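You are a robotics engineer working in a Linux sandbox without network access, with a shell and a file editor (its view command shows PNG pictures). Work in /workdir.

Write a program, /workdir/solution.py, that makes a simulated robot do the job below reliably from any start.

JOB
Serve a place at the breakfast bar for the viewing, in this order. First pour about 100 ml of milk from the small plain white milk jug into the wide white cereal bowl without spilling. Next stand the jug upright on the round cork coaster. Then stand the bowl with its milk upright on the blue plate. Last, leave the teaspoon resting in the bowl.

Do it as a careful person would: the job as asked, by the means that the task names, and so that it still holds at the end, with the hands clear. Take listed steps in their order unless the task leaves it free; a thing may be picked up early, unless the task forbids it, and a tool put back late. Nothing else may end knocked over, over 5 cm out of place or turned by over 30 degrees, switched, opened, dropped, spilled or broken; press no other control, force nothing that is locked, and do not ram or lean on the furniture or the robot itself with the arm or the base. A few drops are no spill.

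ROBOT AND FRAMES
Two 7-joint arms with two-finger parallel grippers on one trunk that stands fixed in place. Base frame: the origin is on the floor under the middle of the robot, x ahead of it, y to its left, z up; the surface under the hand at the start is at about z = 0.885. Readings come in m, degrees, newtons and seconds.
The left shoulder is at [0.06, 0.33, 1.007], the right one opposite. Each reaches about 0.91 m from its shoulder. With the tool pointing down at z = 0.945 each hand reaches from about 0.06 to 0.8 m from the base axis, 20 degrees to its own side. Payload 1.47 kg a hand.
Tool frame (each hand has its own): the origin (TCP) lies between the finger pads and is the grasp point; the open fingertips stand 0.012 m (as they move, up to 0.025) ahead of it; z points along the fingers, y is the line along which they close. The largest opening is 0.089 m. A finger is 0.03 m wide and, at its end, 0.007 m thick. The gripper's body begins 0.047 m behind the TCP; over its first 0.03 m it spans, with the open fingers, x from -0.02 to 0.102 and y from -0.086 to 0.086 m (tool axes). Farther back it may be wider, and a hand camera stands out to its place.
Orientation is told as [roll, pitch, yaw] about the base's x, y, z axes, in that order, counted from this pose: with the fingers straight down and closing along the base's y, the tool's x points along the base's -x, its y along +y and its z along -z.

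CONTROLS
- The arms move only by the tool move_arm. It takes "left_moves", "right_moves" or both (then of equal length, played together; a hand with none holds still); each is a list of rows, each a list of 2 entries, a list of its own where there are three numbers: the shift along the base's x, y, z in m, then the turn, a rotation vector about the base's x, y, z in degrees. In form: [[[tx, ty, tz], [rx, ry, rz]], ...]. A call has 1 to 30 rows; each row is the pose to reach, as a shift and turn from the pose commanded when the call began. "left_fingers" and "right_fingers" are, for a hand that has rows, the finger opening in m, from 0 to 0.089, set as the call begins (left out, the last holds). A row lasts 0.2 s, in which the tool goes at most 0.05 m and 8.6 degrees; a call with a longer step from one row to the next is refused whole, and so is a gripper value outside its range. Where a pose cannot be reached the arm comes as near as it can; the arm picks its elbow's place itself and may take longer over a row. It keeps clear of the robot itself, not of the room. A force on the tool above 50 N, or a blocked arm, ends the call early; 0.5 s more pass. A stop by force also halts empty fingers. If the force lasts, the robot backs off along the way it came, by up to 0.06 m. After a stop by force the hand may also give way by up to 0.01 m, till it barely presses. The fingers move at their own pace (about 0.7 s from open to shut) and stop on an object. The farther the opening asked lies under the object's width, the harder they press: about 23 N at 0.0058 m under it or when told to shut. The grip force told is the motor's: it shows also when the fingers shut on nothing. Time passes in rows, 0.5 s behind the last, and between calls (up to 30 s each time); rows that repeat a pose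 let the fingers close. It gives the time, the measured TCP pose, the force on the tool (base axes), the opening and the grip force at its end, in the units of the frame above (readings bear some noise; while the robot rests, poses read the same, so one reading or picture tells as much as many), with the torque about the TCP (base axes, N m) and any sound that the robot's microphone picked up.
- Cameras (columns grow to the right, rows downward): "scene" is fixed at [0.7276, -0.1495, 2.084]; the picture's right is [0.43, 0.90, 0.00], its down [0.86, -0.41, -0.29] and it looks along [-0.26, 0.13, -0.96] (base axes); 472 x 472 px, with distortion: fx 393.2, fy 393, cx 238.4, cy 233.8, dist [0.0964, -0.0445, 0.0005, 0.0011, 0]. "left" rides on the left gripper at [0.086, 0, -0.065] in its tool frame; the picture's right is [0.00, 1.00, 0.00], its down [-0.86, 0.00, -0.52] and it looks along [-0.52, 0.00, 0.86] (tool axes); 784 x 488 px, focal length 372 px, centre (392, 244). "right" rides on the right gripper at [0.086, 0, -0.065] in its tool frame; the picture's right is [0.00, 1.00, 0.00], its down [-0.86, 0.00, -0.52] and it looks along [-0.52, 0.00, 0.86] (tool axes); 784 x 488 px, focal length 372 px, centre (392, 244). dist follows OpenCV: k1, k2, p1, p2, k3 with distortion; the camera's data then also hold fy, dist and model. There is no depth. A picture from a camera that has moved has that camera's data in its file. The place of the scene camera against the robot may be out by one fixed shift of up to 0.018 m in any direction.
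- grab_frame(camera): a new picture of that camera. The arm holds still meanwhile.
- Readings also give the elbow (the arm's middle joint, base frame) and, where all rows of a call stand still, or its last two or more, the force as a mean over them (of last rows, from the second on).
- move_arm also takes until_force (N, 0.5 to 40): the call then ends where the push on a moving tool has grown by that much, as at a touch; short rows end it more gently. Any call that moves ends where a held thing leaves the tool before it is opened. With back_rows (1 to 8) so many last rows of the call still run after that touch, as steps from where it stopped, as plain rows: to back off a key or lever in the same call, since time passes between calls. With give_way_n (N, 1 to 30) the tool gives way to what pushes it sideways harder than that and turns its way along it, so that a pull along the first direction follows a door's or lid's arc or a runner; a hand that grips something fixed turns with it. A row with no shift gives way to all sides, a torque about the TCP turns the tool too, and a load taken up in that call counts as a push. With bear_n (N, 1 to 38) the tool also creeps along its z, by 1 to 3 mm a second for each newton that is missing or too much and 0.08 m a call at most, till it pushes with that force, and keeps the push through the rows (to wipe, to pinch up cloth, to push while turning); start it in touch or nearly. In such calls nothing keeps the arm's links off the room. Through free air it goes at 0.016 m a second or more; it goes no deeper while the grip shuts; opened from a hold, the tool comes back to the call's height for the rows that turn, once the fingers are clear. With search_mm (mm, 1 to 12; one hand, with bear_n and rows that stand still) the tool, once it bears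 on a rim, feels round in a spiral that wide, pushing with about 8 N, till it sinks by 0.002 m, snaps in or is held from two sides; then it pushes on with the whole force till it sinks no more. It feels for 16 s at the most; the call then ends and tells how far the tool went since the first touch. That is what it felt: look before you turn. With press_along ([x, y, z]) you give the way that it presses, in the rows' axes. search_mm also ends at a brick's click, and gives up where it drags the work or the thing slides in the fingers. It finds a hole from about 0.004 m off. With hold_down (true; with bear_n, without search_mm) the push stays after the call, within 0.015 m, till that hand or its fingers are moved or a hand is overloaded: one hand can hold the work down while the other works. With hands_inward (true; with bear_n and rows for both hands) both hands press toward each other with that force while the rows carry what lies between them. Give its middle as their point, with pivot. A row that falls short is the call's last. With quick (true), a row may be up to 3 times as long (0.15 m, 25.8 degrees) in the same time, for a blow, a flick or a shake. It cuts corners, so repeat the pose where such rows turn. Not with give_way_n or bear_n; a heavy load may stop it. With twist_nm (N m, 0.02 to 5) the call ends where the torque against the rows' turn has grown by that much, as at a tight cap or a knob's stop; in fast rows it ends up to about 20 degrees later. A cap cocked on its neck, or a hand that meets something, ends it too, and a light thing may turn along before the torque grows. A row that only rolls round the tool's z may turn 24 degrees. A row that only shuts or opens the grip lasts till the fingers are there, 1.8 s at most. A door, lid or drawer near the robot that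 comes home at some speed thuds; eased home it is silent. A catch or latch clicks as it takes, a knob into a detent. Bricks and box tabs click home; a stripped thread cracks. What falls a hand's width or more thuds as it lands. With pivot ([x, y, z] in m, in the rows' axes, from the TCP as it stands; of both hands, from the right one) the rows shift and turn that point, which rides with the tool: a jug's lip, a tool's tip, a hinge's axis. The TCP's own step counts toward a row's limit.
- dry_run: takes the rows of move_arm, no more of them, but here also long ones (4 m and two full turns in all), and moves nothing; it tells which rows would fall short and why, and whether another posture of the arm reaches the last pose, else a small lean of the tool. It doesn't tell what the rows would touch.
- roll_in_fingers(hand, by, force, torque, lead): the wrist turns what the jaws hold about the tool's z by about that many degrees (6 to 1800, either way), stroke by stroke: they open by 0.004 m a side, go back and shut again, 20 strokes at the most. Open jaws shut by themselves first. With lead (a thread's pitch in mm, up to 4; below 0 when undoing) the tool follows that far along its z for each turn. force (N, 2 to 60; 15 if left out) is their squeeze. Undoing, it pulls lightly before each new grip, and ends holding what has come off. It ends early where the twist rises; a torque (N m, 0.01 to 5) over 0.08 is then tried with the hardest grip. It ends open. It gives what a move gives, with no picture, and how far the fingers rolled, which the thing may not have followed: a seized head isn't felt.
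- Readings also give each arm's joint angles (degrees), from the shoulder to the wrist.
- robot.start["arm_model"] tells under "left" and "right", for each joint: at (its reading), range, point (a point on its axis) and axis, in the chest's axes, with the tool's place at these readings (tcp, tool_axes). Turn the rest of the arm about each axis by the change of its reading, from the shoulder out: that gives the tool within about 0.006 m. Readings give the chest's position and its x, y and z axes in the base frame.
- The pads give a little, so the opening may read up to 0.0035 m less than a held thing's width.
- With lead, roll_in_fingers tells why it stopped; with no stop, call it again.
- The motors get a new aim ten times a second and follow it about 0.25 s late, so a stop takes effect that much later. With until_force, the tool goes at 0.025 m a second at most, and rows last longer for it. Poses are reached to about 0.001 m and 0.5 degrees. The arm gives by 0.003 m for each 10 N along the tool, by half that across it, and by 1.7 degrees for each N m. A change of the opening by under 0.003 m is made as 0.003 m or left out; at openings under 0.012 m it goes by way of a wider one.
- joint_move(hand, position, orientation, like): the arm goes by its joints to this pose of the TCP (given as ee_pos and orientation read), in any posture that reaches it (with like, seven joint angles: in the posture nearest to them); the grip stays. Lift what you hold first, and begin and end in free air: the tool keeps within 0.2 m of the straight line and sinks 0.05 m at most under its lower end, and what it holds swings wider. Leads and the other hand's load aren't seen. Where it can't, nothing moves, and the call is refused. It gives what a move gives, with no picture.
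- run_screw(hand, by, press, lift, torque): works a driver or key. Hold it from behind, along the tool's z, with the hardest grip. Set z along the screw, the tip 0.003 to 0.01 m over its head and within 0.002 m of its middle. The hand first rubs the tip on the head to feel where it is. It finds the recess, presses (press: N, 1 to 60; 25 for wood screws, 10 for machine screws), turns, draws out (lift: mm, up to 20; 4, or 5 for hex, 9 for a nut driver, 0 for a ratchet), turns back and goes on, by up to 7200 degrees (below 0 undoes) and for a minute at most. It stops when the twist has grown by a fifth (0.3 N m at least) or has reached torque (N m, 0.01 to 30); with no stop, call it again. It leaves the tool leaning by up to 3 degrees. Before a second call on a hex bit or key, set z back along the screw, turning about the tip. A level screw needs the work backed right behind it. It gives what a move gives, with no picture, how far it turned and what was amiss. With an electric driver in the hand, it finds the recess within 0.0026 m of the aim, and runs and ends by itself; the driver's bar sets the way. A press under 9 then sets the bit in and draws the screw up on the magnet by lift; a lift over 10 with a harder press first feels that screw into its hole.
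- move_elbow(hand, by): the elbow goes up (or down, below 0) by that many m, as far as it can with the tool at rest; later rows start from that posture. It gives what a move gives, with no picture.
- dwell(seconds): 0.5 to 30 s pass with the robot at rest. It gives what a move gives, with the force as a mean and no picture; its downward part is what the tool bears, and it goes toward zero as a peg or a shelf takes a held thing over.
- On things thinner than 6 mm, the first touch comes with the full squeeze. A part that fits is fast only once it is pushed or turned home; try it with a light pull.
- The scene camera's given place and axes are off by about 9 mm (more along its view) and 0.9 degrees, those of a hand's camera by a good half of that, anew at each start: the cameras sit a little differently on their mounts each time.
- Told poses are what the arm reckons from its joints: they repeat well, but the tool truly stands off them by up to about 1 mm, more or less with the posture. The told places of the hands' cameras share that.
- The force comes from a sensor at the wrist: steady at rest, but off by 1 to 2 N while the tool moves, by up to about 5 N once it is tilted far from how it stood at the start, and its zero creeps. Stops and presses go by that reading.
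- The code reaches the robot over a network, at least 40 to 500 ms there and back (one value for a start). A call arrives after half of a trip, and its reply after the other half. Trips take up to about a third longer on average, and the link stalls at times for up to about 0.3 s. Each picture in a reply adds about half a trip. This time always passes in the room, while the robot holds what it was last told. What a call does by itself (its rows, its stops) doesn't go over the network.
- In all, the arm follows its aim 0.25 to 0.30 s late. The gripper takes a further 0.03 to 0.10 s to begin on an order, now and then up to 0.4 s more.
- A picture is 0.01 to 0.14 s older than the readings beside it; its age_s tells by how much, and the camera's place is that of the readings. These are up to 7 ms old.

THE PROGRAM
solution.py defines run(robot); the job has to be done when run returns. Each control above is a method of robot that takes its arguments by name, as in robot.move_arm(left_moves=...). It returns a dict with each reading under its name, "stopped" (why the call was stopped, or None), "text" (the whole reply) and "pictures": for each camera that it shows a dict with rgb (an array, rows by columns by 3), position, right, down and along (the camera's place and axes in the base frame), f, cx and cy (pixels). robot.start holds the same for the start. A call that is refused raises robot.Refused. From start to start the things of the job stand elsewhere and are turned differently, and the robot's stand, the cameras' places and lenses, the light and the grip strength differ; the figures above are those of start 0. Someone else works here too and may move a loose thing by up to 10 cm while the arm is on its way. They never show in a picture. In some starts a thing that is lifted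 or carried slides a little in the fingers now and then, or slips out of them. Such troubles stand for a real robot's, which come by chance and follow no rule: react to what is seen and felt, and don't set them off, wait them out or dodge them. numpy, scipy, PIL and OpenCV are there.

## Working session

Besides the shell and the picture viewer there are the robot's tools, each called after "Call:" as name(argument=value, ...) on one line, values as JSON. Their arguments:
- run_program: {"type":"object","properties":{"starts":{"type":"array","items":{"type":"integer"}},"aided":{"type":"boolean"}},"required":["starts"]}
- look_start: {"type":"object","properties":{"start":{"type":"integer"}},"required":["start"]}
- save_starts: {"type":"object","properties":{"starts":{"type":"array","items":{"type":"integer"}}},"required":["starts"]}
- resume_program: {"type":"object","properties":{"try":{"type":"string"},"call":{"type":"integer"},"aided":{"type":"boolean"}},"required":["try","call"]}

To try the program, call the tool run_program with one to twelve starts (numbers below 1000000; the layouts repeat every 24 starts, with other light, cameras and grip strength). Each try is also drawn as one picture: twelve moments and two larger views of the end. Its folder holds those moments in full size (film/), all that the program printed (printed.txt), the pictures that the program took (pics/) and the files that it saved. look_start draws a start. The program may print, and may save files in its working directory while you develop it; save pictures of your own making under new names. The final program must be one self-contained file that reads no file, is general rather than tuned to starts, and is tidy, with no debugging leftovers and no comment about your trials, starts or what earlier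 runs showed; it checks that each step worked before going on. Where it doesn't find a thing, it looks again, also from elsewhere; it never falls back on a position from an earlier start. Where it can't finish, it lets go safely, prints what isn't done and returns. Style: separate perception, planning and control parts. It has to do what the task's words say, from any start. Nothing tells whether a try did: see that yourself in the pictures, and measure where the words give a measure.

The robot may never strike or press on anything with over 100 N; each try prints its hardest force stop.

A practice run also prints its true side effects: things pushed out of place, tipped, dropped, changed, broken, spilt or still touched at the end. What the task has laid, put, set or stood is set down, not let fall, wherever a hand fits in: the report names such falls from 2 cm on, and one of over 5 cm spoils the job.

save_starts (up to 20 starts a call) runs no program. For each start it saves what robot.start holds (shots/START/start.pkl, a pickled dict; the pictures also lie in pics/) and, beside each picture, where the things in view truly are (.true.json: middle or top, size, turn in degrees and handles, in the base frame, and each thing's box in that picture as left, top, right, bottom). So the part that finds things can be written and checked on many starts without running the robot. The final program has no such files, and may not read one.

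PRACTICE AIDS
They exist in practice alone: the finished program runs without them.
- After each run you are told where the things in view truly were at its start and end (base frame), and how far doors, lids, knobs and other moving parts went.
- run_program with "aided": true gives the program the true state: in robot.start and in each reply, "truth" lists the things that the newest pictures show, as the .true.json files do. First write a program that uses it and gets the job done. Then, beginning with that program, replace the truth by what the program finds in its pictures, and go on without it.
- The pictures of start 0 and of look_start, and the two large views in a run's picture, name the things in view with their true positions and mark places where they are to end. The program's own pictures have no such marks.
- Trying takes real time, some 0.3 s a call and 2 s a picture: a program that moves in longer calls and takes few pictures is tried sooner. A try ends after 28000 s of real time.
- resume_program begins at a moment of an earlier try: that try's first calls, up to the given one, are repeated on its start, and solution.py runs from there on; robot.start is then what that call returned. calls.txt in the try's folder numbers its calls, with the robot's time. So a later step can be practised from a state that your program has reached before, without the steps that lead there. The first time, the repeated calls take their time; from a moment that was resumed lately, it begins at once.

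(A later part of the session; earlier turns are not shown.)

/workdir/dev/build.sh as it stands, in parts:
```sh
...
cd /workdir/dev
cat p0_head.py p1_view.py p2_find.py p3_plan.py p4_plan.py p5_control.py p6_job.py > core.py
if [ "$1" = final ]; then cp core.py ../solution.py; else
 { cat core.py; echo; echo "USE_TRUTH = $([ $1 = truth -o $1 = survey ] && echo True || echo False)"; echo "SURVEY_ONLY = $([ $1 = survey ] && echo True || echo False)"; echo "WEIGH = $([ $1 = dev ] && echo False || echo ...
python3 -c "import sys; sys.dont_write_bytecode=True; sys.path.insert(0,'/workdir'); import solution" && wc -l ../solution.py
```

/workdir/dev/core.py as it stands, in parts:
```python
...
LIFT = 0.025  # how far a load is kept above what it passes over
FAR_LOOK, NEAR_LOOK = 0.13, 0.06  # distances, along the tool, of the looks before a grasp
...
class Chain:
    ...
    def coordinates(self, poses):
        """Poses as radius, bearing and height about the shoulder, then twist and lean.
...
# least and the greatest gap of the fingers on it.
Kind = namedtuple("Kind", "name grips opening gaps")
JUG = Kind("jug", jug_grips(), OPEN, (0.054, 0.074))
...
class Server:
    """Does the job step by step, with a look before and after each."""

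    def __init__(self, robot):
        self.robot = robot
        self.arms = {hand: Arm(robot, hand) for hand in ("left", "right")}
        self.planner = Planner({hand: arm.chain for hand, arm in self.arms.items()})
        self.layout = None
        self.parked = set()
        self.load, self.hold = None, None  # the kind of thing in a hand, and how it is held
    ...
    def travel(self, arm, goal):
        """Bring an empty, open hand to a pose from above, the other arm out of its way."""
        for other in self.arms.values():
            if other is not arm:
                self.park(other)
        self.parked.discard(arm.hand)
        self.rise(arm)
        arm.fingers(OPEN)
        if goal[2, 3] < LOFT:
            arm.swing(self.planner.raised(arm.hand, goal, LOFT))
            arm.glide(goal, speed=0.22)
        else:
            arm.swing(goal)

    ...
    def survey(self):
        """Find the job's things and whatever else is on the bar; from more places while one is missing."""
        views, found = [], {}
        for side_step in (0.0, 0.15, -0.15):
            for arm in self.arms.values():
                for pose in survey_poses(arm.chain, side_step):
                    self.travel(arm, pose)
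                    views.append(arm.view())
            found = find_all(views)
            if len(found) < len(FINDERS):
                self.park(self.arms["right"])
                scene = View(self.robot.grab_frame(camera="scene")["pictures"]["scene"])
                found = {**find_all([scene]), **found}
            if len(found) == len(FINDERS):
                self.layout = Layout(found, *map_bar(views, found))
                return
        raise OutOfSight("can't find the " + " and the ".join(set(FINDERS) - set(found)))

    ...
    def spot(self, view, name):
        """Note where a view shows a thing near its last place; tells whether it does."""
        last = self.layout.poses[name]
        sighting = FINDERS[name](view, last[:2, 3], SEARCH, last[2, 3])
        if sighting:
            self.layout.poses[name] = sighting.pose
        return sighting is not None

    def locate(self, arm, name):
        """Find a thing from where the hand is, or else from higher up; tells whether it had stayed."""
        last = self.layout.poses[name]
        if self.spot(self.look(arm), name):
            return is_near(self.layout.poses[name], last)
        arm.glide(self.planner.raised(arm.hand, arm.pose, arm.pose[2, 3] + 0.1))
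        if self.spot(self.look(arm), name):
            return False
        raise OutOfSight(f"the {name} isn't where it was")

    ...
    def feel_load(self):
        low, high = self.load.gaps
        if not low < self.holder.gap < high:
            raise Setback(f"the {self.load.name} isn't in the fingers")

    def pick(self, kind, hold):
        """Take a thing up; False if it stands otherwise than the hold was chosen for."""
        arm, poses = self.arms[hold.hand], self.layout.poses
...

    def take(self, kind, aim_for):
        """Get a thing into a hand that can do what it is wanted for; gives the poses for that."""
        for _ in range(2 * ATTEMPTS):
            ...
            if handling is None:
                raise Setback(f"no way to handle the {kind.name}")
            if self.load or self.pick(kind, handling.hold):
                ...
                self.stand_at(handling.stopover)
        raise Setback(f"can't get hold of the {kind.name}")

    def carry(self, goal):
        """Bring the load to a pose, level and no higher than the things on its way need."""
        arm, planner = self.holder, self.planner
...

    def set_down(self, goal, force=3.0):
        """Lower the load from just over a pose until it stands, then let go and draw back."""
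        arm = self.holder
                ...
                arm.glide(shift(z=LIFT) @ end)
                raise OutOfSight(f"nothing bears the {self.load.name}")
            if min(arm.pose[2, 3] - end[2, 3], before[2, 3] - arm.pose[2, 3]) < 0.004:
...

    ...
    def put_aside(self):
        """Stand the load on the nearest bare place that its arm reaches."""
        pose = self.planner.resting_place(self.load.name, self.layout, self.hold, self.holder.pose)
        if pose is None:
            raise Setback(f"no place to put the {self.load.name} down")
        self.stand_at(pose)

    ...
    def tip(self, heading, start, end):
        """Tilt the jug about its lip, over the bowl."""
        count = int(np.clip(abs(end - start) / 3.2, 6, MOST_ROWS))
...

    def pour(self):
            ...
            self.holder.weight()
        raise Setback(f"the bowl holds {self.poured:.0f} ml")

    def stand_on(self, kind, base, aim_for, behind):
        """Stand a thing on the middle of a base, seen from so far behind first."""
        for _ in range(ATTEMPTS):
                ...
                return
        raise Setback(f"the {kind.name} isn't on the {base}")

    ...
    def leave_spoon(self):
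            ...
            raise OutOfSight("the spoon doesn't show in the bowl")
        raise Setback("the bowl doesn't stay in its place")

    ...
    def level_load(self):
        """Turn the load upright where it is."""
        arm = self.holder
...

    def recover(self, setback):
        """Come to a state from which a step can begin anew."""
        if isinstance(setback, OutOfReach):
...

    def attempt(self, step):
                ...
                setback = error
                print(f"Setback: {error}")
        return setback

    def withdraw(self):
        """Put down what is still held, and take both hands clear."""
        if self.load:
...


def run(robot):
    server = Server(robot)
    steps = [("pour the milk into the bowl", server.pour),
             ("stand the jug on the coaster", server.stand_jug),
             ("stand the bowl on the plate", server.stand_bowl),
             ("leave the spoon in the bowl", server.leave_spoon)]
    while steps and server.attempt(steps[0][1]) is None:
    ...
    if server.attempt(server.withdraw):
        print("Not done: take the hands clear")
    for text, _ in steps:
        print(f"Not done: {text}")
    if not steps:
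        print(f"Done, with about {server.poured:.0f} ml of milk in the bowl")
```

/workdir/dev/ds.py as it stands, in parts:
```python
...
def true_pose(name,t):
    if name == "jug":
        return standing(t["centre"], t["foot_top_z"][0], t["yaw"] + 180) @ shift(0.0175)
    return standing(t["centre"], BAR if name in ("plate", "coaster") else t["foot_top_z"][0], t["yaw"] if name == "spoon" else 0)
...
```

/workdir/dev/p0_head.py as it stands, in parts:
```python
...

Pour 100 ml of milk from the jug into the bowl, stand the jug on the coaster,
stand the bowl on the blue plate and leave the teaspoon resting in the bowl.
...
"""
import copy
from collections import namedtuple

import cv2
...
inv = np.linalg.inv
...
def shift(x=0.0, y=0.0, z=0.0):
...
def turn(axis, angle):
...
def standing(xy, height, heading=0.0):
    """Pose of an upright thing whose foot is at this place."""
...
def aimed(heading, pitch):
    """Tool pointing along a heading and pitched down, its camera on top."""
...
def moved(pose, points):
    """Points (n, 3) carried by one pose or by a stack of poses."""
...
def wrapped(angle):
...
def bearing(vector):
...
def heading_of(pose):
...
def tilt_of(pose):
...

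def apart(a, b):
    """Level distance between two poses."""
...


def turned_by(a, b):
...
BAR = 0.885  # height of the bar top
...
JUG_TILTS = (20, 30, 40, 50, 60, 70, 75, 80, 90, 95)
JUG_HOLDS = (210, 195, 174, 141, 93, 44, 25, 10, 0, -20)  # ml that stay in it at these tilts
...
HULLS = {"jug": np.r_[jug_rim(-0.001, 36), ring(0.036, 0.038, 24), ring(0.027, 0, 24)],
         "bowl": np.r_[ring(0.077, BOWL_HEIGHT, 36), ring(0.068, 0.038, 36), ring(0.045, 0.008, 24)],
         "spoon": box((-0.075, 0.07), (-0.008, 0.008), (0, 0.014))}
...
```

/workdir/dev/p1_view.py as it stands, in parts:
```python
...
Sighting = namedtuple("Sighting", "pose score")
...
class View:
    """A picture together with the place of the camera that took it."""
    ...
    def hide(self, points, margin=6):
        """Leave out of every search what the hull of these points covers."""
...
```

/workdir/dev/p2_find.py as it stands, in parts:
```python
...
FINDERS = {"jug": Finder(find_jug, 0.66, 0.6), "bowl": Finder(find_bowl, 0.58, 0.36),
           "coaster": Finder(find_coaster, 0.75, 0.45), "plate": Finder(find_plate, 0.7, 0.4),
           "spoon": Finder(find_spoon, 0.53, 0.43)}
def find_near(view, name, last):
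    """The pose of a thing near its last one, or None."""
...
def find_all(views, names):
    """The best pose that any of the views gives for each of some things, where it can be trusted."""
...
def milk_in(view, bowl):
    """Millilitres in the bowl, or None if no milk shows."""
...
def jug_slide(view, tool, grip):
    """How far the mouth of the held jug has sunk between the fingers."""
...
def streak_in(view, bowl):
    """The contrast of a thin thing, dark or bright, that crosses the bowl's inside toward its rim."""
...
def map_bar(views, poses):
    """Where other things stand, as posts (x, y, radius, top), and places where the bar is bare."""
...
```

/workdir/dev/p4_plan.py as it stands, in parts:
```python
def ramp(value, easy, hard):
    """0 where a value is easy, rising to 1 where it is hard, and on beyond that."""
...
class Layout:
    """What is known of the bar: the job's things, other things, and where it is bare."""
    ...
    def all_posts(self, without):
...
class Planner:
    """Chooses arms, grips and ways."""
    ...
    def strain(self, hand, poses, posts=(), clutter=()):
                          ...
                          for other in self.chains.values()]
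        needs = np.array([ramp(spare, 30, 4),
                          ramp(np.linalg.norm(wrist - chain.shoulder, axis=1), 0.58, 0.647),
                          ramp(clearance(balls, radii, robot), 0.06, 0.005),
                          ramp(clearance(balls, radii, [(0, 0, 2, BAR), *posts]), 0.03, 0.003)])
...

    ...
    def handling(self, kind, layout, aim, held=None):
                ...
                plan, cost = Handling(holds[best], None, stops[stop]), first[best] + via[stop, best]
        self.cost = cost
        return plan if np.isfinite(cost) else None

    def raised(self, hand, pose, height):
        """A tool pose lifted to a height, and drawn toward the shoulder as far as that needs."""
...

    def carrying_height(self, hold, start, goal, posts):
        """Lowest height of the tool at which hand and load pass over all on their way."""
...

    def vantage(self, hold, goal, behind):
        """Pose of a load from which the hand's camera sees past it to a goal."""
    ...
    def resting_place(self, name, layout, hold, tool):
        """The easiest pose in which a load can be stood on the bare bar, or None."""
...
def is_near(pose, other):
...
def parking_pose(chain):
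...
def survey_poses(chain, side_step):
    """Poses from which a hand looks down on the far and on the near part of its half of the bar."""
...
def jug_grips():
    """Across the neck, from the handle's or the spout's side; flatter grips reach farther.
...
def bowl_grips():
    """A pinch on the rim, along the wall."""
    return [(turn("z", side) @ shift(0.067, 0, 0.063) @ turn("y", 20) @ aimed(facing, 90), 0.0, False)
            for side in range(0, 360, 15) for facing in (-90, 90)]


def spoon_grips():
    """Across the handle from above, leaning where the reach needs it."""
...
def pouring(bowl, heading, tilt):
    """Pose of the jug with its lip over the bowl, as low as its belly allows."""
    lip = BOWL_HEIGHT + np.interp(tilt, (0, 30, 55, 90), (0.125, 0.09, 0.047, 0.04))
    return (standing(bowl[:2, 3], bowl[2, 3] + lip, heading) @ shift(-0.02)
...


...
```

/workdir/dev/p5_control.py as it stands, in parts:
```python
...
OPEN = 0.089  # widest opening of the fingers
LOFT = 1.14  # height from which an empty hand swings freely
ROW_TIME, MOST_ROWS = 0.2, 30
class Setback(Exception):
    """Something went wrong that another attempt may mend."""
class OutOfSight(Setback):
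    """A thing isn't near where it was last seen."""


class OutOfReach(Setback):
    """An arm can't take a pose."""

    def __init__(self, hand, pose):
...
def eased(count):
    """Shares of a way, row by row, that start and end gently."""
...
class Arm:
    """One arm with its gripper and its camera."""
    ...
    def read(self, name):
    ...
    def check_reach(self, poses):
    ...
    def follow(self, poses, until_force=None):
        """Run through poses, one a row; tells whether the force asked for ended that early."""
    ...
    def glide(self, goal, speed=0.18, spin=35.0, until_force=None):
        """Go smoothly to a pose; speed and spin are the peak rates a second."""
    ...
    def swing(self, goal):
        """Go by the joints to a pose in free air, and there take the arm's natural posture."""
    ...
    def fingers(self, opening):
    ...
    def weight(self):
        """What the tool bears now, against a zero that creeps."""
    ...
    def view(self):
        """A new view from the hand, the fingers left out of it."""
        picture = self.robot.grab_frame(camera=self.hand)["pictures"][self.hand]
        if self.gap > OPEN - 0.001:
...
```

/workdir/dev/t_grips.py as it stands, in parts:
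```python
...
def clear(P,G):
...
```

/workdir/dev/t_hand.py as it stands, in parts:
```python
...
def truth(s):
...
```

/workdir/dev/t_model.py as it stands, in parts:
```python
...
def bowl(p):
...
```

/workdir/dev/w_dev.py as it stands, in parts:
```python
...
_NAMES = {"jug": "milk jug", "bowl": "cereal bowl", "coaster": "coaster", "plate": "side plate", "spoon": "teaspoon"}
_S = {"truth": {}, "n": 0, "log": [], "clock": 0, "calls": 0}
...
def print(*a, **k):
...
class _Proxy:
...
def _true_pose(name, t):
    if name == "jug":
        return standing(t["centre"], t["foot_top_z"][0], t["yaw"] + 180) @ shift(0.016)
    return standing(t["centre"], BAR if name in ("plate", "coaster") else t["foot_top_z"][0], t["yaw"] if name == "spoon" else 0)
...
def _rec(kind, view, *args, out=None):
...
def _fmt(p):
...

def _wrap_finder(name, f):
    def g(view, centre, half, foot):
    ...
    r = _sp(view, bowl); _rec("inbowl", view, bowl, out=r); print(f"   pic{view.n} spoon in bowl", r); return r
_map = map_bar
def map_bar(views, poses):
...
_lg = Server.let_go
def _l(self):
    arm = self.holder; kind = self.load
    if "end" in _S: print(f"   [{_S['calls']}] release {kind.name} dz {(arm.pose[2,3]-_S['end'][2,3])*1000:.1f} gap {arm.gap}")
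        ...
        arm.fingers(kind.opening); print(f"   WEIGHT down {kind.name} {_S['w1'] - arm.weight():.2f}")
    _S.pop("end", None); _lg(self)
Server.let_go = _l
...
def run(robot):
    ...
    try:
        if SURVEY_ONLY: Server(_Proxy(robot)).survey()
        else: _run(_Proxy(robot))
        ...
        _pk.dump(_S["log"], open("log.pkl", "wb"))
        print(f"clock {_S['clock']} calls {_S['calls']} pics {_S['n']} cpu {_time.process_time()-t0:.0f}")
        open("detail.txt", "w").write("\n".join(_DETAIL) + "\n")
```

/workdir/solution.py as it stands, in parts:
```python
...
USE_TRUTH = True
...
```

View /workdir/pics/a.png

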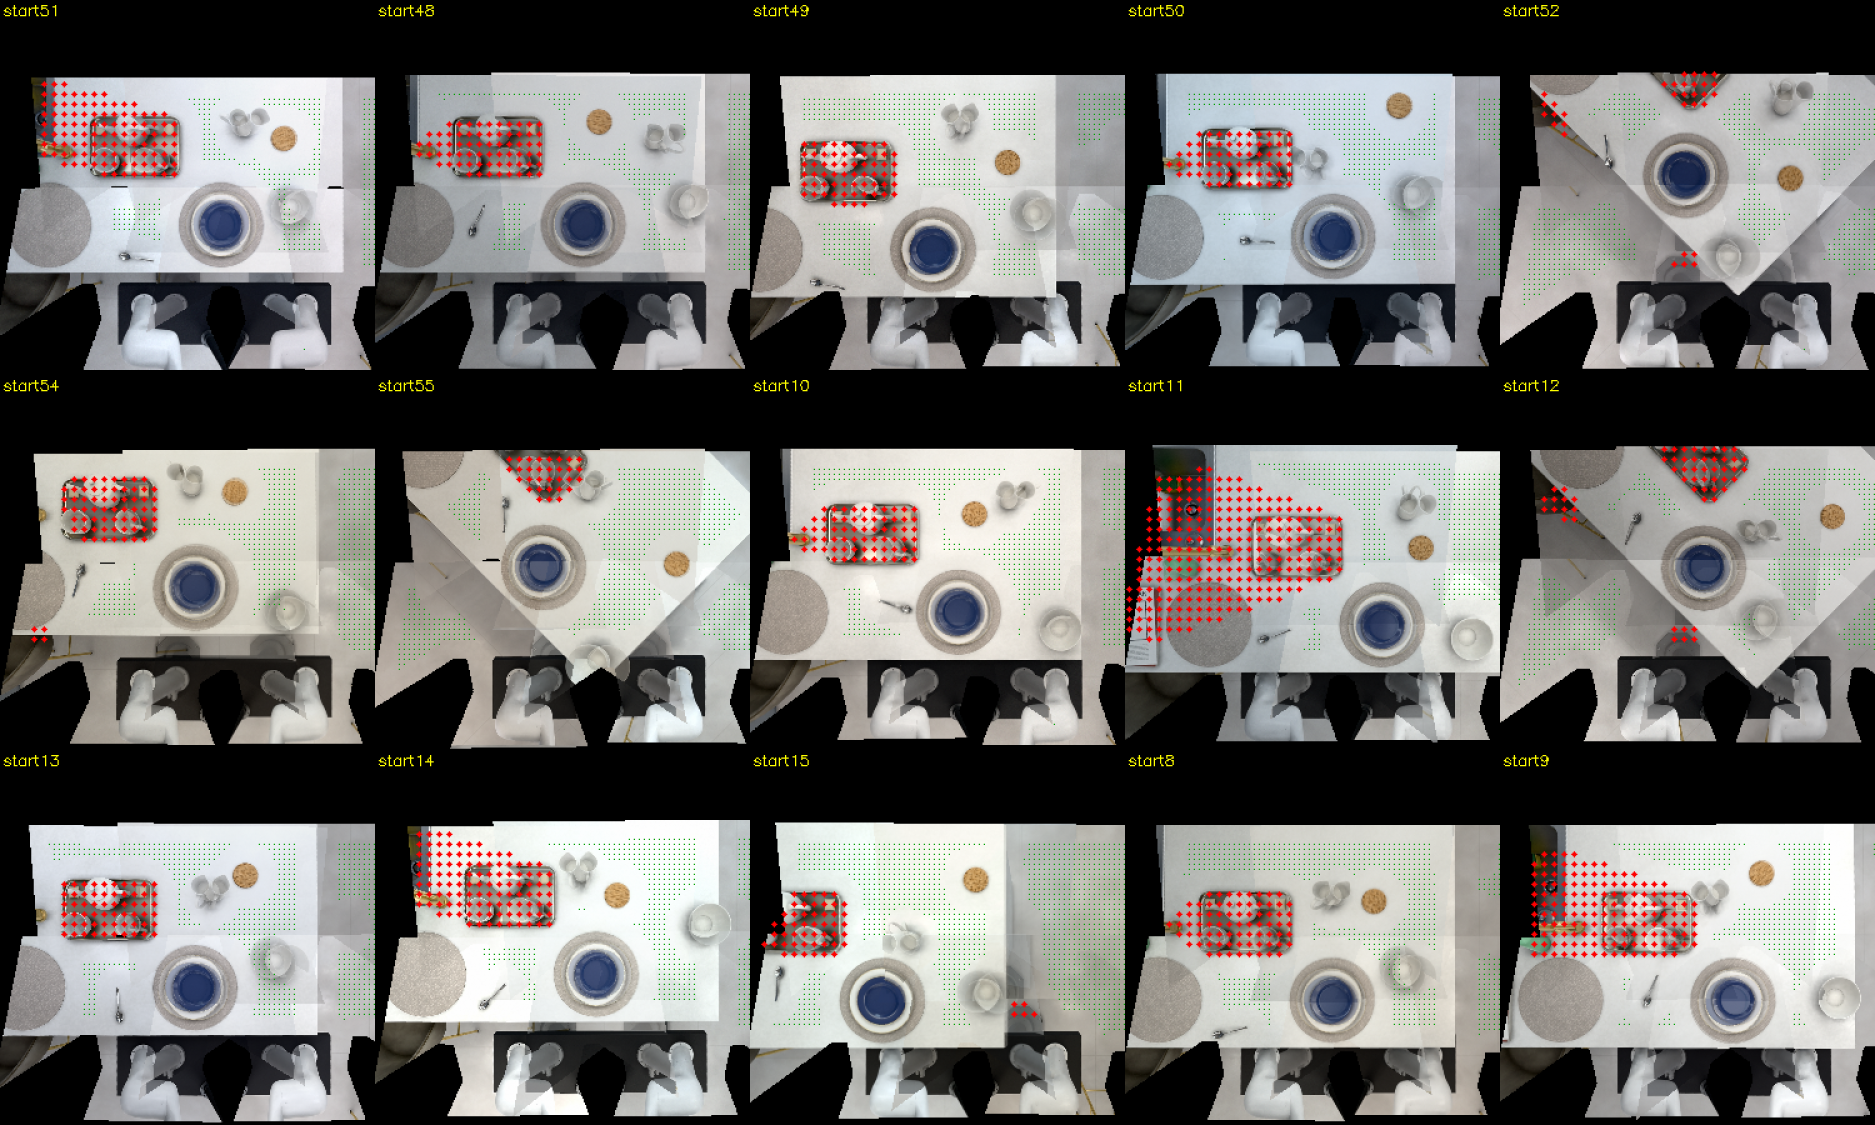

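```bash
cd /workdir/dev; cat > p6_job.py <<'E'


# =============================================================================
# The job
# =============================================================================

MILK = 100.0  # ml to pour
MILK_WEIGHT = 0.0101  # N a ml
LARGEST_TIP = 60.0  # ml to pour between two looks
LOOKING_TILT = 20.0  # tilt of the jug at which the bowl shows past it
SLIDE = 0.0035  # a jug that has sunk this far in the fingers may swing in them
CENTRED = 0.024  # how far from the middle of its base a thing may stand
ATTEMPTS = 6

# How a thing is handled: its grips, the opening to come and go with, and the
# least and the greatest gap of the fingers on it.
Kind = namedtuple("Kind", "name grips opening gaps")
JUG = Kind("jug", jug_grips(), OPEN, (0.054, 0.074))
BOWL = Kind("bowl", bowl_grips(), 0.04, (0.003, 0.022))
SPOON = Kind("spoon", spoon_grips(), 0.03, (0.002, 0.014))


class Server:
    """Does the job step by step, with a look before and after each."""

    def __init__(self, robot):
        self.robot = robot
        self.arms = {hand: Arm(robot, hand) for hand in ("left", "right")}
        self.planner = Planner({hand: arm.chain for hand, arm in self.arms.items()})
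        self.layout = None
        self.side_steps = itertools.cycle((0.0, 0.15, -0.15))  # each survey looks from other places
        self.parked = set()
        self.load, self.hold = None, None  # the kind of thing in a hand, and how it is held
        self.filling = JUG_HOLDS[0]  # the most milk that the jug can have held at first
        self.poured = 0.0

    @property
    def holder(self):
        return self.arms[self.hold.hand]

    @property
    def load_pose(self):
        return self.holder.pose @ inv(self.hold.grip)

    # --- Moving an empty hand ---

    def rise(self, arm):
        if arm.pose[2, 3] < LOFT - 0.01:
            arm.glide(self.planner.raised(arm.hand, arm.pose, LOFT), speed=0.22)

    def park(self, arm):
        if arm.hand not in self.parked:
            self.rise(arm)
            arm.swing(parking_pose(arm.chain))
            self.parked.add(arm.hand)

    def travel(self, arm, goal):
        """Bring an empty, open hand to a pose from above, the other arm out of its way."""
        for other in self.arms.values():
            if other is not arm:
                self.park(other)
        self.parked.discard(arm.hand)
        self.rise(arm)
        arm.fingers(OPEN)
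        if goal[2, 3] < LOFT - 0.01:
            arm.swing(self.planner.raised(arm.hand, goal, LOFT))
            arm.glide(goal, speed=0.22)
        else:
            arm.swing(goal)

    # --- Looking ---

    def survey(self, names=tuple(FINDERS)):
        """Find things, and whatever else is on the bar; from more places while one is missing."""
        views = []
        for side_step in itertools.islice(self.side_steps, 3):
            for arm in self.arms.values():
                for pose in survey_poses(arm.chain, side_step):
                    self.travel(arm, pose)
                    views.append(arm.view())
            found = find_all(views, names)
            if len(found) < len(names):
                self.park(self.arms["right"])
                scene = View(self.robot.grab_frame(camera="scene")["pictures"]["scene"])
                found.update(find_all([scene], [name for name in names if name not in found]))
            if len(found) == len(names):
                poses = {**(self.layout.poses if self.layout else {}), **found}
                self.layout = Layout(poses, *map_bar(views, poses))
                return
        raise Setback("can't find the " + " and the ".join(name for name in names if name not in found))

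    def look(self, arm):
        """A view from a hand; what the hand holds is checked in it and then left out."""
        view = arm.view()
        if self.load:
            self.feel_load()
            slide = jug_slide(view, arm.pose, self.hold.grip) if self.load is JUG else 0.0
            if slide > SLIDE:
                self.hold = self.hold._replace(grip=shift(z=slide) @ self.hold.grip, pours=False)
            view.hide(moved(self.load_pose, HULLS[self.load.name]))
        return view

    def look_from_above(self, arm, name):
        """A view of a thing's last place from high over it."""
        if self.load:
            arm.glide(self.planner.raised(arm.hand, arm.pose, arm.pose[2, 3] + 0.1))
        else:
            self.travel(arm, self.planner.overlook(arm.hand, self.layout.poses[name], LOFT))
        return self.look(arm)

    def spot(self, view, name):
        """Note where a view shows a thing near its last place; tells whether it does."""
        pose = find_near(view, name, self.layout.poses[name])
        if pose is not None:
            self.layout.poses[name] = pose
        return pose is not None

    def locate(self, arm, name):
        """Find a thing from where the hand is, or else from higher up; tells whether it had stayed."""
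        last = self.layout.poses[name]
        if self.spot(self.look(arm), name):
            return is_near(self.layout.poses[name], last)
        if self.spot(self.look_from_above(arm, name), name):
            return False
        raise OutOfSight(name)

    def rests_on(self, arm, name, base):
        """Whether a thing that the hand has let go of stands on the middle of its base."""
        poses, view = self.layout.poses, self.look(arm)
        if not self.spot(view, name):
            view = self.look_from_above(arm, name)
            if not self.spot(view, name):
                raise OutOfSight(name)
        view.hide(moved(poses[name], HULLS[name]), margin=2)
        self.spot(view, base)
        return apart(poses[name], poses[base]) < CENTRED

    # --- Taking, carrying and setting down ---

    def has_load(self):
        low, high = self.load.gaps
        return low < self.holder.gap < high

    def feel_load(self):
        if not self.has_load():
            raise Setback(f"the {self.load.name} isn't in the fingers")

    def pick(self, kind, hold):
        """Take a thing up; False if it stands otherwise than the hold was chosen for."""
        arm, poses = self.arms[hold.hand], self.layout.poses
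        self.travel(arm, poses[kind.name] @ hold.grip @ shift(z=-FAR_LOOK))
        if not self.locate(arm, kind.name):
            return False
        arm.glide(poses[kind.name] @ hold.grip @ shift(z=-NEAR_LOOK))
        if not self.locate(arm, kind.name):
            return False
        arm.fingers(kind.opening)
        arm.glide(poses[kind.name] @ hold.grip @ shift(z=-NEAR_LOOK + 0.005))
        for back in (NEAR_LOOK / 2, -0.006 if kind is SPOON else 0.0):  # beside the spoon, feel for the bar
            seen = poses[kind.name]
            grasp = seen @ hold.grip
            touched = arm.glide(grasp @ shift(z=-back), until_force=3.0)
            blocked = touched and np.linalg.norm((arm.pose - grasp)[:3, 3]) > 0.008
            if not self.spot(self.look(arm), kind.name) or not is_near(poses[kind.name], seen) or blocked:
                arm.glide(arm.pose @ shift(z=back - NEAR_LOOK), speed=0.08)
                return False
        if touched:
            arm.glide(shift(z=0.0025) @ arm.pose)
        arm.fingers(0.0)
        self.load, self.hold = kind, hold._replace(grip=inv(poses[kind.name]) @ arm.pose)
        self.feel_load()
        arm.glide(shift(z=LIFT) @ arm.pose, speed=0.05)
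        self.look(arm)
        return True

    def take(self, kind, aim_for):
        """Get a thing into a hand that can do what it is wanted for; gives the poses for that."""
        for _ in range(2 * ATTEMPTS):
            aim = aim_for(self.layout)
            handling = self.planner.handling(kind, self.layout, aim, self.hold)
            if handling is None:
                raise Setback(f"no way to handle the {kind.name}")
            if not (self.load or self.pick(kind, handling.hold)):
                continue
            if handling.stopover is not None:
                self.stand_at(handling.stopover)
            elif self.hold.pours or not aim.pouring:
                return aim.goals[handling.goal]
        raise Setback(f"can't get hold of the {kind.name}")

    def carry(self, goal):
        """Bring the load to a pose, level and no higher than the things on its way need."""
        arm, planner = self.holder, self.planner
        end = goal @ self.hold.grip
        if apart(arm.pose, end) > 0.03 or turned_by(arm.pose, end) > 20:
            height = planner.carrying_height(self.hold, arm.pose, end, self.layout.all_posts(self.load.name))
            for pose in (planner.raised(arm.hand, arm.pose, height), planner.raised(arm.hand, end, height)):
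                if not np.allclose(pose, arm.pose, atol=0.003):
                    arm.glide(pose)
                    self.feel_load()
        if not np.allclose(end, arm.pose, atol=0.001):
            arm.glide(end, speed=0.12)
        self.feel_load()

    def set_down(self, goal, force=3.0):
        """Lower the load from just over a pose until it stands, then let go and draw back."""
        arm = self.holder
        end = goal @ self.hold.grip
        for _ in range(4):  # a touch that comes early has to be felt twice
            before = arm.pose
            if not arm.glide(shift(z=-0.015) @ end, until_force=force):
                arm.glide(shift(z=LIFT) @ end)
                raise Setback(f"nothing bears the {self.load.name}")
            if min(arm.pose[2, 3] - end[2, 3], before[2, 3] - arm.pose[2, 3]) < 0.004:
                break
        self.let_go(goal)

    def stand_at(self, pose):
        self.carry(shift(z=LIFT) @ pose)
        self.set_down(pose)

    def let_go(self, pose):
        """Open the fingers and draw back from the load, which is taken to lie at a pose."""
        arm, kind = self.holder, self.load
        arm.fingers(kind.opening)
        self.layout.poses[kind.name] = pose
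        self.load = self.hold = None
        arm.glide(arm.pose @ shift(z=-NEAR_LOOK), speed=0.1)
        arm.fingers(OPEN)
        arm.glide(self.planner.raised(arm.hand, arm.pose @ shift(z=-0.03), arm.pose[2, 3] + 0.06))

    def level_load(self):
        """Turn the load upright where it is."""
        pose = self.load_pose
        if tilt_of(pose) > 5:
            self.holder.glide(upright(pose, pose[2, 3] + 0.01) @ self.hold.grip)

    def put_aside(self):
        """Stand the load on the nearest bare place that its arm reaches."""
        self.level_load()
        pose = self.planner.resting_place(self.load.name, self.layout, self.hold, self.holder.pose)
        if pose is None:
            raise Setback(f"no place to put the {self.load.name} down")
        self.stand_at(pose)

    # --- The steps ---

    def tip(self, heading, start, end):
        """Tilt the jug about its lip, over the bowl."""
        count = int(np.clip(abs(end - start) / 3.2, 6, MOST_ROWS))
        poses = np.array([pouring(self.layout.poses["bowl"], heading, start + (end - start) * share)
                          for share in eased(count)]) @ self.hold.grip
        if end > start:
            self.holder.check_reach(poses)
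        self.holder.follow(poses)

    def pour_down_to(self, heading, rest):
        """Tip the jug till it holds no more than a rest, and back; gives the ml by which it grew lighter."""
        tilt = np.interp(-rest, np.negative(JUG_HOLDS), JUG_TILTS)
        before = self.holder.weight()
        self.tip(heading, LOOKING_TILT, tilt)
        self.robot.dwell(seconds=2.5)
        self.tip(heading, tilt, LOOKING_TILT)
        return (before - self.holder.weight()) / MILK_WEIGHT

    def fill_bowl(self, heading):
        """Tip the jug further each time and measure in between; False if bowl or jug have shifted."""
        rest = min(self.filling + 25, JUG_HOLDS[0]) - self.poured  # each grip holds the jug a little otherwise
        while True:
            last, view = self.layout.poses["bowl"], self.look(self.holder)
            if not self.spot(view, "bowl"):
                return False
            self.poured = milk_in(view, self.layout.poses["bowl"]) or self.poured
            if self.poured > MILK - 7:
                return True
            if not (self.hold.pours and is_near(self.layout.poses["bowl"], last)):
                return False
            if rest <= JUG_HOLDS[-1]:
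                if self.poured > MILK - 15:
                    return True
                self.hold, self.filling = self.hold._replace(pours=False), JUG_HOLDS[0]
                raise Setback(f"the jug gives no more than {self.poured:.0f} ml")
            self.filling = rest + self.poured
            rest -= min(MILK - self.poured, LARGEST_TIP)
            self.poured += max(self.pour_down_to(heading, rest), 0)

    def pour(self):
        for _ in range(ATTEMPTS):
            start = self.take(JUG, aim_to_pour)[0]
            self.carry(start)
            self.tip(heading_of(start), 0, LOOKING_TILT)
            filled = self.fill_bowl(heading_of(start))
            self.tip(heading_of(start), LOOKING_TILT, 0) if filled else self.level_load()
            if filled:
                return
            if self.hold.pours:
                self.locate(self.holder, "bowl")
        raise Setback(f"the bowl holds {self.poured:.0f} ml")

    def stand_on(self, kind, base, aim_for, behind):
        """Stand a thing on the middle of a base, seen from so far behind first."""
        for _ in range(ATTEMPTS):
            goal, above = self.take(kind, aim_for)
            arm, planned = self.holder, self.layout.poses[base]
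            self.carry(self.planner.vantage(self.hold, goal, behind))
            if not self.locate(arm, base):
                continue
            seen = self.layout.poses[base]
            goal, above = (shift(*(seen - planned)[:2, 3]) @ pose for pose in (goal, above))
            self.carry(above)
            if self.spot(self.look(arm), base) and not is_near(self.layout.poses[base], seen):
                continue
            self.carry(above)
            self.set_down(goal)
            if self.rests_on(arm, kind.name, base):
                return
        raise Setback(f"the {kind.name} isn't on the {base}")

    def stand_jug(self):
        self.stand_on(JUG, "coaster", aim_at_coaster, 0.09)

    def stand_bowl(self):
        self.stand_on(BOWL, "plate", aim_at_plate, 0.0)

    def leave_spoon(self):
        for _ in range(ATTEMPTS):
            resting, above = self.take(SPOON, aim_into_bowl)
            arm, planned = self.holder, self.layout.poses["bowl"]
            self.carry(above)
            if not self.locate(arm, "bowl"):
                continue
            resting = shift(*(self.layout.poses["bowl"] - planned)[:2, 3]) @ resting
            arm.glide(shift(z=0.04) @ resting @ self.hold.grip)
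            self.feel_load()
            self.set_down(resting, force=1.5)
            view = self.look_from_above(arm, "bowl")
            if self.spot(view, "bowl") and streak_in(view, self.layout.poses["bowl"]) > 0.1:
                return
            raise OutOfSight("spoon")
        raise Setback("the bowl doesn't stay in its place")

    def withdraw(self):
        """Put down what is still held, and take both hands clear."""
        if self.load:
            self.put_aside()
        for arm in self.arms.values():
            self.park(arm)

    # --- Setbacks ---

    def recover(self, setback):
        """Come to a state from which a step can begin anew."""
        if isinstance(setback, OutOfReach):
            self.planner.shunned.append((setback.hand, setback.pose))
        if self.load:
            self.holder.weight()
            if self.has_load():
                self.level_load()
            else:
                self.let_go(upright(self.load_pose, BAR))
        if isinstance(setback, OutOfSight):
            if self.load:
                self.put_aside()
            self.survey([setback.name])

    def attempt(self, step):
        """Try a step until it has worked; tells whether it has."""
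        setback = None
        for _ in range(ATTEMPTS):
            try:
                if setback:
                    self.recover(setback)
                step()
                return True
            except (Setback, self.robot.Refused) as error:
                setback = error
                print(f"Setback: {error}")
        return False


def run(robot):
    server = Server(robot)
    steps = [("find the things on the bar", server.survey),
             ("pour the milk into the bowl", server.pour),
             ("stand the jug on the coaster", server.stand_jug),
             ("stand the bowl on the plate", server.stand_bowl),
             ("leave the spoon in the bowl", server.leave_spoon)]
    while steps and server.attempt(steps[0][1]):
        steps.pop(0)
    if not server.attempt(server.withdraw):
        print("Not done: take the hands clear")
    for text, _ in steps:
        print(f"Not done: {text}")
    if not steps:
        print(f"Done, with about {server.poured:.0f} ml of milk in the bowl")
E
python3 - <<'E'
def sub(f,a,b):
    s=open(f).read(); assert s.count(a)==1,(f,a,s.count(a)); open(f,'w').write(s.replace(a,b))
sub('p0_head.py','import copy\n','import copy\nimport itertools\n')
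sub('p0_head.py','''def apart(a, b):''','''def upright(pose, height):
    """A pose that is pitched about its own y, set upright at a height."""
    return standing(pose[:2, 3], height, bearing(pose[:3, 1]) - 90)


def apart(a, b):''')
sub('p5_control.py','''    """A thing isn't near where it was last seen."""
''','''    """A thing isn't near where it was last seen."""

    def __init__(self, name):
        super().__init__(f"the {name} isn't where it should be")
        self.name = name
''')
sub('p4_plan.py','        self.cost = cost\n','')
sub('p4_plan.py','''        needs = np.array([ramp(spare, 30, 4),
''','''        needs = np.array([ramp(spare, 30, 4),
                          ramp(np.abs(chain.coordinates(poses)[:, 3]), 150, 168),
''')
sub('p4_plan.py','shift(0.067, 0, 0.063) @ turn("y", 20)','shift(0.071, 0, 0.0615) @ turn("y", 20)')
sub('p4_plan.py','(0, 30, 55, 90), (0.125, 0.09, 0.047, 0.04)','(0, 20, 35, 55, 90), (0.13, 0.115, 0.082, 0.047, 0.04)')
sub('p4_plan.py','''    def carrying_height(self''','''    def overlook(self, hand, pose, height):
        """A tool pose at a height from which the hand's camera looks down on a thing."""
        heading = bearing(pose[:3, 3] - self.chains[hand].shoulder)
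        return self.raised(hand, standing(pose[:2, 3], height, heading) @ shift(-0.05) @ aimed(0, 54), height)

    def carrying_height(self''')
E
grep -n "grip\b.*0\.071" p4_plan.py; grep -h "shut gap\|WEIGHT" /workdir/runs/009_start4[89]/*.txt | head -40
```

```text
   [22] shut gap 0.0620 force 27.3 F [0.1, 0.7, -0.4] z 0.9736
   WEIGHT up jug 3.73 gap 0.062
   WEIGHT down jug 2.83
   [84] shut gap 0.0128 force 28.1 F [0.2, 0.3, 0.0] z 0.9479
   WEIGHT up bowl 4.52 gap 0.0128
   WEIGHT down bowl 4.05
   [120] shut gap 0.0080 force 28.2 F [0.0, 0.2, 0.1] z 0.9118
   WEIGHT up spoon 0.44 gap 0.008
   WEIGHT down spoon 0.23
   [23] shut gap 0.0623 force 27.9 F [1.5, 1.1, 0.2] z 0.9738
   WEIGHT up jug 4.28 gap 0.0623
   WEIGHT down jug 3.03
   [86] shut gap 0.0127 force 27.8 F [0.3, 0.3, -0.1] z 0.9477
   WEIGHT up bowl 4.22 gap 0.0127
   WEIGHT down bowl 4.09
   [122] shut gap 0.0081 force 27.7 F [-0.1, -0.2, 0.2] z 0.9115
   WEIGHT up spoon 0.21 gap 0.0081
   WEIGHT down spoon 0.08
```

```bash
cd /workdir/dev; sed -i 's/shift(0.071, 0, 0.0615)/shift(0.0735, 0, 0.0615)/' p4_plan.py; python3 - <<'E'
s=open('w_dev.py').read()
s=s.replace('shift(0.016)','shift(0.0175)')
i=s.index('def _wrap_finder'); j=s.index('_map = map_bar')
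s=s[:i]+'''def _wrap_finder(name, F):
    def g(view, last, half):
        t = view.truth.get(_NAMES[name]); T = _true_pose(name, t) if t else None
        if USE_TRUTH:
            r = Sighting(T, 1.0) if t and np.abs(T[:2, 3] - last[:2, 3]).max() < half else Sighting(None, 0.0)
        else:
            r = F.find(view, last, half)
        _rec(name, view, np.array(last), half, out=tuple(r))
        ok = r.score > (F.nearby if half < 0.5 else F.anywhere)
        if half < 0.5 or ok:
            print(f"   [{_S['calls']}] pic{view.n} {name}:", "" if ok else "MISS", f"{_fmt(r.pose)} s{r.score:.2f} d{apart(r.pose,last)*1000:.0f}" if r.pose is not None else None,
                  f"err {((r.pose-T)[:3,3]*1000).round(1)} {wrapped(heading_of(r.pose)-heading_of(T)):.0f}" if r.pose is not None and t and not USE_TRUTH else "")
            if half < 0.5 and (not ok or apart(r.pose, last) > 0.02): _NOTES.append(f"{name}@{view.n}:" + (f"moved{apart(r.pose,last)*1000:.0f}" if ok else f"miss{r.score:.2f}"))
        return r
    return F._replace(find=g)


_NOTES = []
for _k in FINDERS:
    FINDERS[_k] = _wrap_finder(_k, FINDERS[_k])

_edge = milk_edge
def milk_edge(view, bowl):
    _S["edge"] = _edge(view, bowl); return _S["edge"]
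_milk = milk_in
def milk_in(view, bowl):
    v = _milk(view, bowl); _rec("milk", view, bowl, out=v); print(f"   pic{view.n} MILK {v}", np.array(_S["edge"])); _NOTES.append(f"ml{v or 0:.0f}/{_S['edge'][1]:.2f}"); return v
_slide = jug_slide
def jug_slide(view, tool, grip):
    g = _slide(view, tool, grip); _rec("grip", view, "jug", tool, grip, out=g); t = view.truth.get(_NAMES["jug"])
    print(f"   pic{view.n} slide {g*1000:.1f} tilt {tilt_of(tool@inv(grip)):.0f} z {(tool@inv(grip))[2,3]:.3f}", (t["tilt"], t["foot_top_z"]) if t else "")
    if g > SLIDE: _NOTES.append(f"slide@{view.n}:{g*1000:.0f}")
    return g
_sp = streak_in
def streak_in(view, bowl):
    r = _sp(view, bowl); _rec("inbowl", view, bowl, out=r); print(f"   pic{view.n} spoon in bowl", r); _NOTES.append(f"streak{r:.2f}"); return r
_pdt = Server.pour_down_to
def _pd(self, heading, rest):
    r = _pdt(self, heading, rest); print(f"   [{_S['calls']}] TIP to rest {rest:.0f} weighed {r:.0f}"); _NOTES.append(f"w{r:.0f}"); return r
Server.pour_down_to = _pd
'''+s[j:]
s=s.replace('''def _l(self):
''','''def _l(self, pose):
''').replace('_S.pop("end", None); _lg(self)','_S.pop("end", None); _lg(self, pose)')
s=s.replace('''        print(f"clock {''','''        _b.print(" ".join(_NOTES))
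        print(f"clock {''')
s=s.replace("Server(_Proxy(robot)).survey()","Server(_Proxy(robot)).survey()")
open('w_dev.py','w').write(s)
E
./build.sh weigh; cat t_plan.py
```

```text
1690 ../solution.py
from t_hand import *
exec(open('p3_plan.py').read()+open('p4_plan.py').read())
Kind=namedtuple('Kind','name grips')
K={'jug':Kind('jug',jug_grips()),'bowl':Kind('bowl',bowl_grips()),'spoon':Kind('spoon',spoon_grips())}
def true_layout(s,rng=None):
    T=truth(s); j=T['milk jug']
    P={'jug':standing(j['centre'],BAR,j['yaw']+180)@shift(.016),'bowl':standing(T['cereal bowl']['centre'],BAR),'coaster':standing(T['coaster']['centre'],BAR),'plate':standing(T['side plate']['centre'],BAR),'spoon':standing(T['teaspoon']['centre'],BAR,T['teaspoon']['yaw'])}
    F=standing(T['side plate']['centre'],0,T['side plate']['yaw']+90)
    cl=[(*moved(F,np.array([[.31+x,.34+y,0]]))[0,:2],.02,BAR+min(.13,.06+min(.12-abs(x),.18-abs(y)))) for x in np.linspace(-.1,.1,6) for y in np.linspace(-.16,.16,9)]
    return Layout(P,np.array(cl),box(np.arange(.2,1,.02),np.arange(-.6,.8,.02),[0])[:,:2])
def desc(p,pl):
    if p is None: return 'NONE'
    g=p.hold.grip; z=g[:3,2]
    return f"{p.hold.hand[0]}(p{-np.degrees(np.arcsin(z[2])):.0f},{bearing(z):.0f}) c{pl.cost:.1f} "+(f"stop{p.stopover[:2,3].round(2)}" if p.stopover is not None else f"g{p.goal}")
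def chain_of(pl,L,name,aimf,held=None):
    o=''
    for _ in range(4):
        aim=aimf(L); p=pl.handling(K[name],L,aim,held); o+=desc(p,pl)+' '
        if p is None: return o,None
        if p.stopover is None: L.poses[name]=aim.goals[p.goal,0]; return o,p.hold
        L.poses[name]=p.stopover; held=None
    return o+'LOOP',None
if __name__=='__main__':
  for s in map(int,sys.argv[1:]):
    d=pickle.load(open(f'../shots/{s}/start.pkl','rb')); pl=Planner({h:Chain(d,h) for h in('left','right')}); L=true_layout(s); t0=time.time()
    a,h=chain_of(pl,L,'jug',aim_to_pour); b,_=chain_of(pl,L,'jug',aim_at_coaster,h); c,_=chain_of(pl,L,'bowl',aim_at_plate); e,_=chain_of(pl,L,'spoon',aim_into_bowl)
    print(s,'POUR',a,'|CO',b,'|BOWL',c,'|SP',e,f'{time.time()-t0:.0f}s',flush=True)
```

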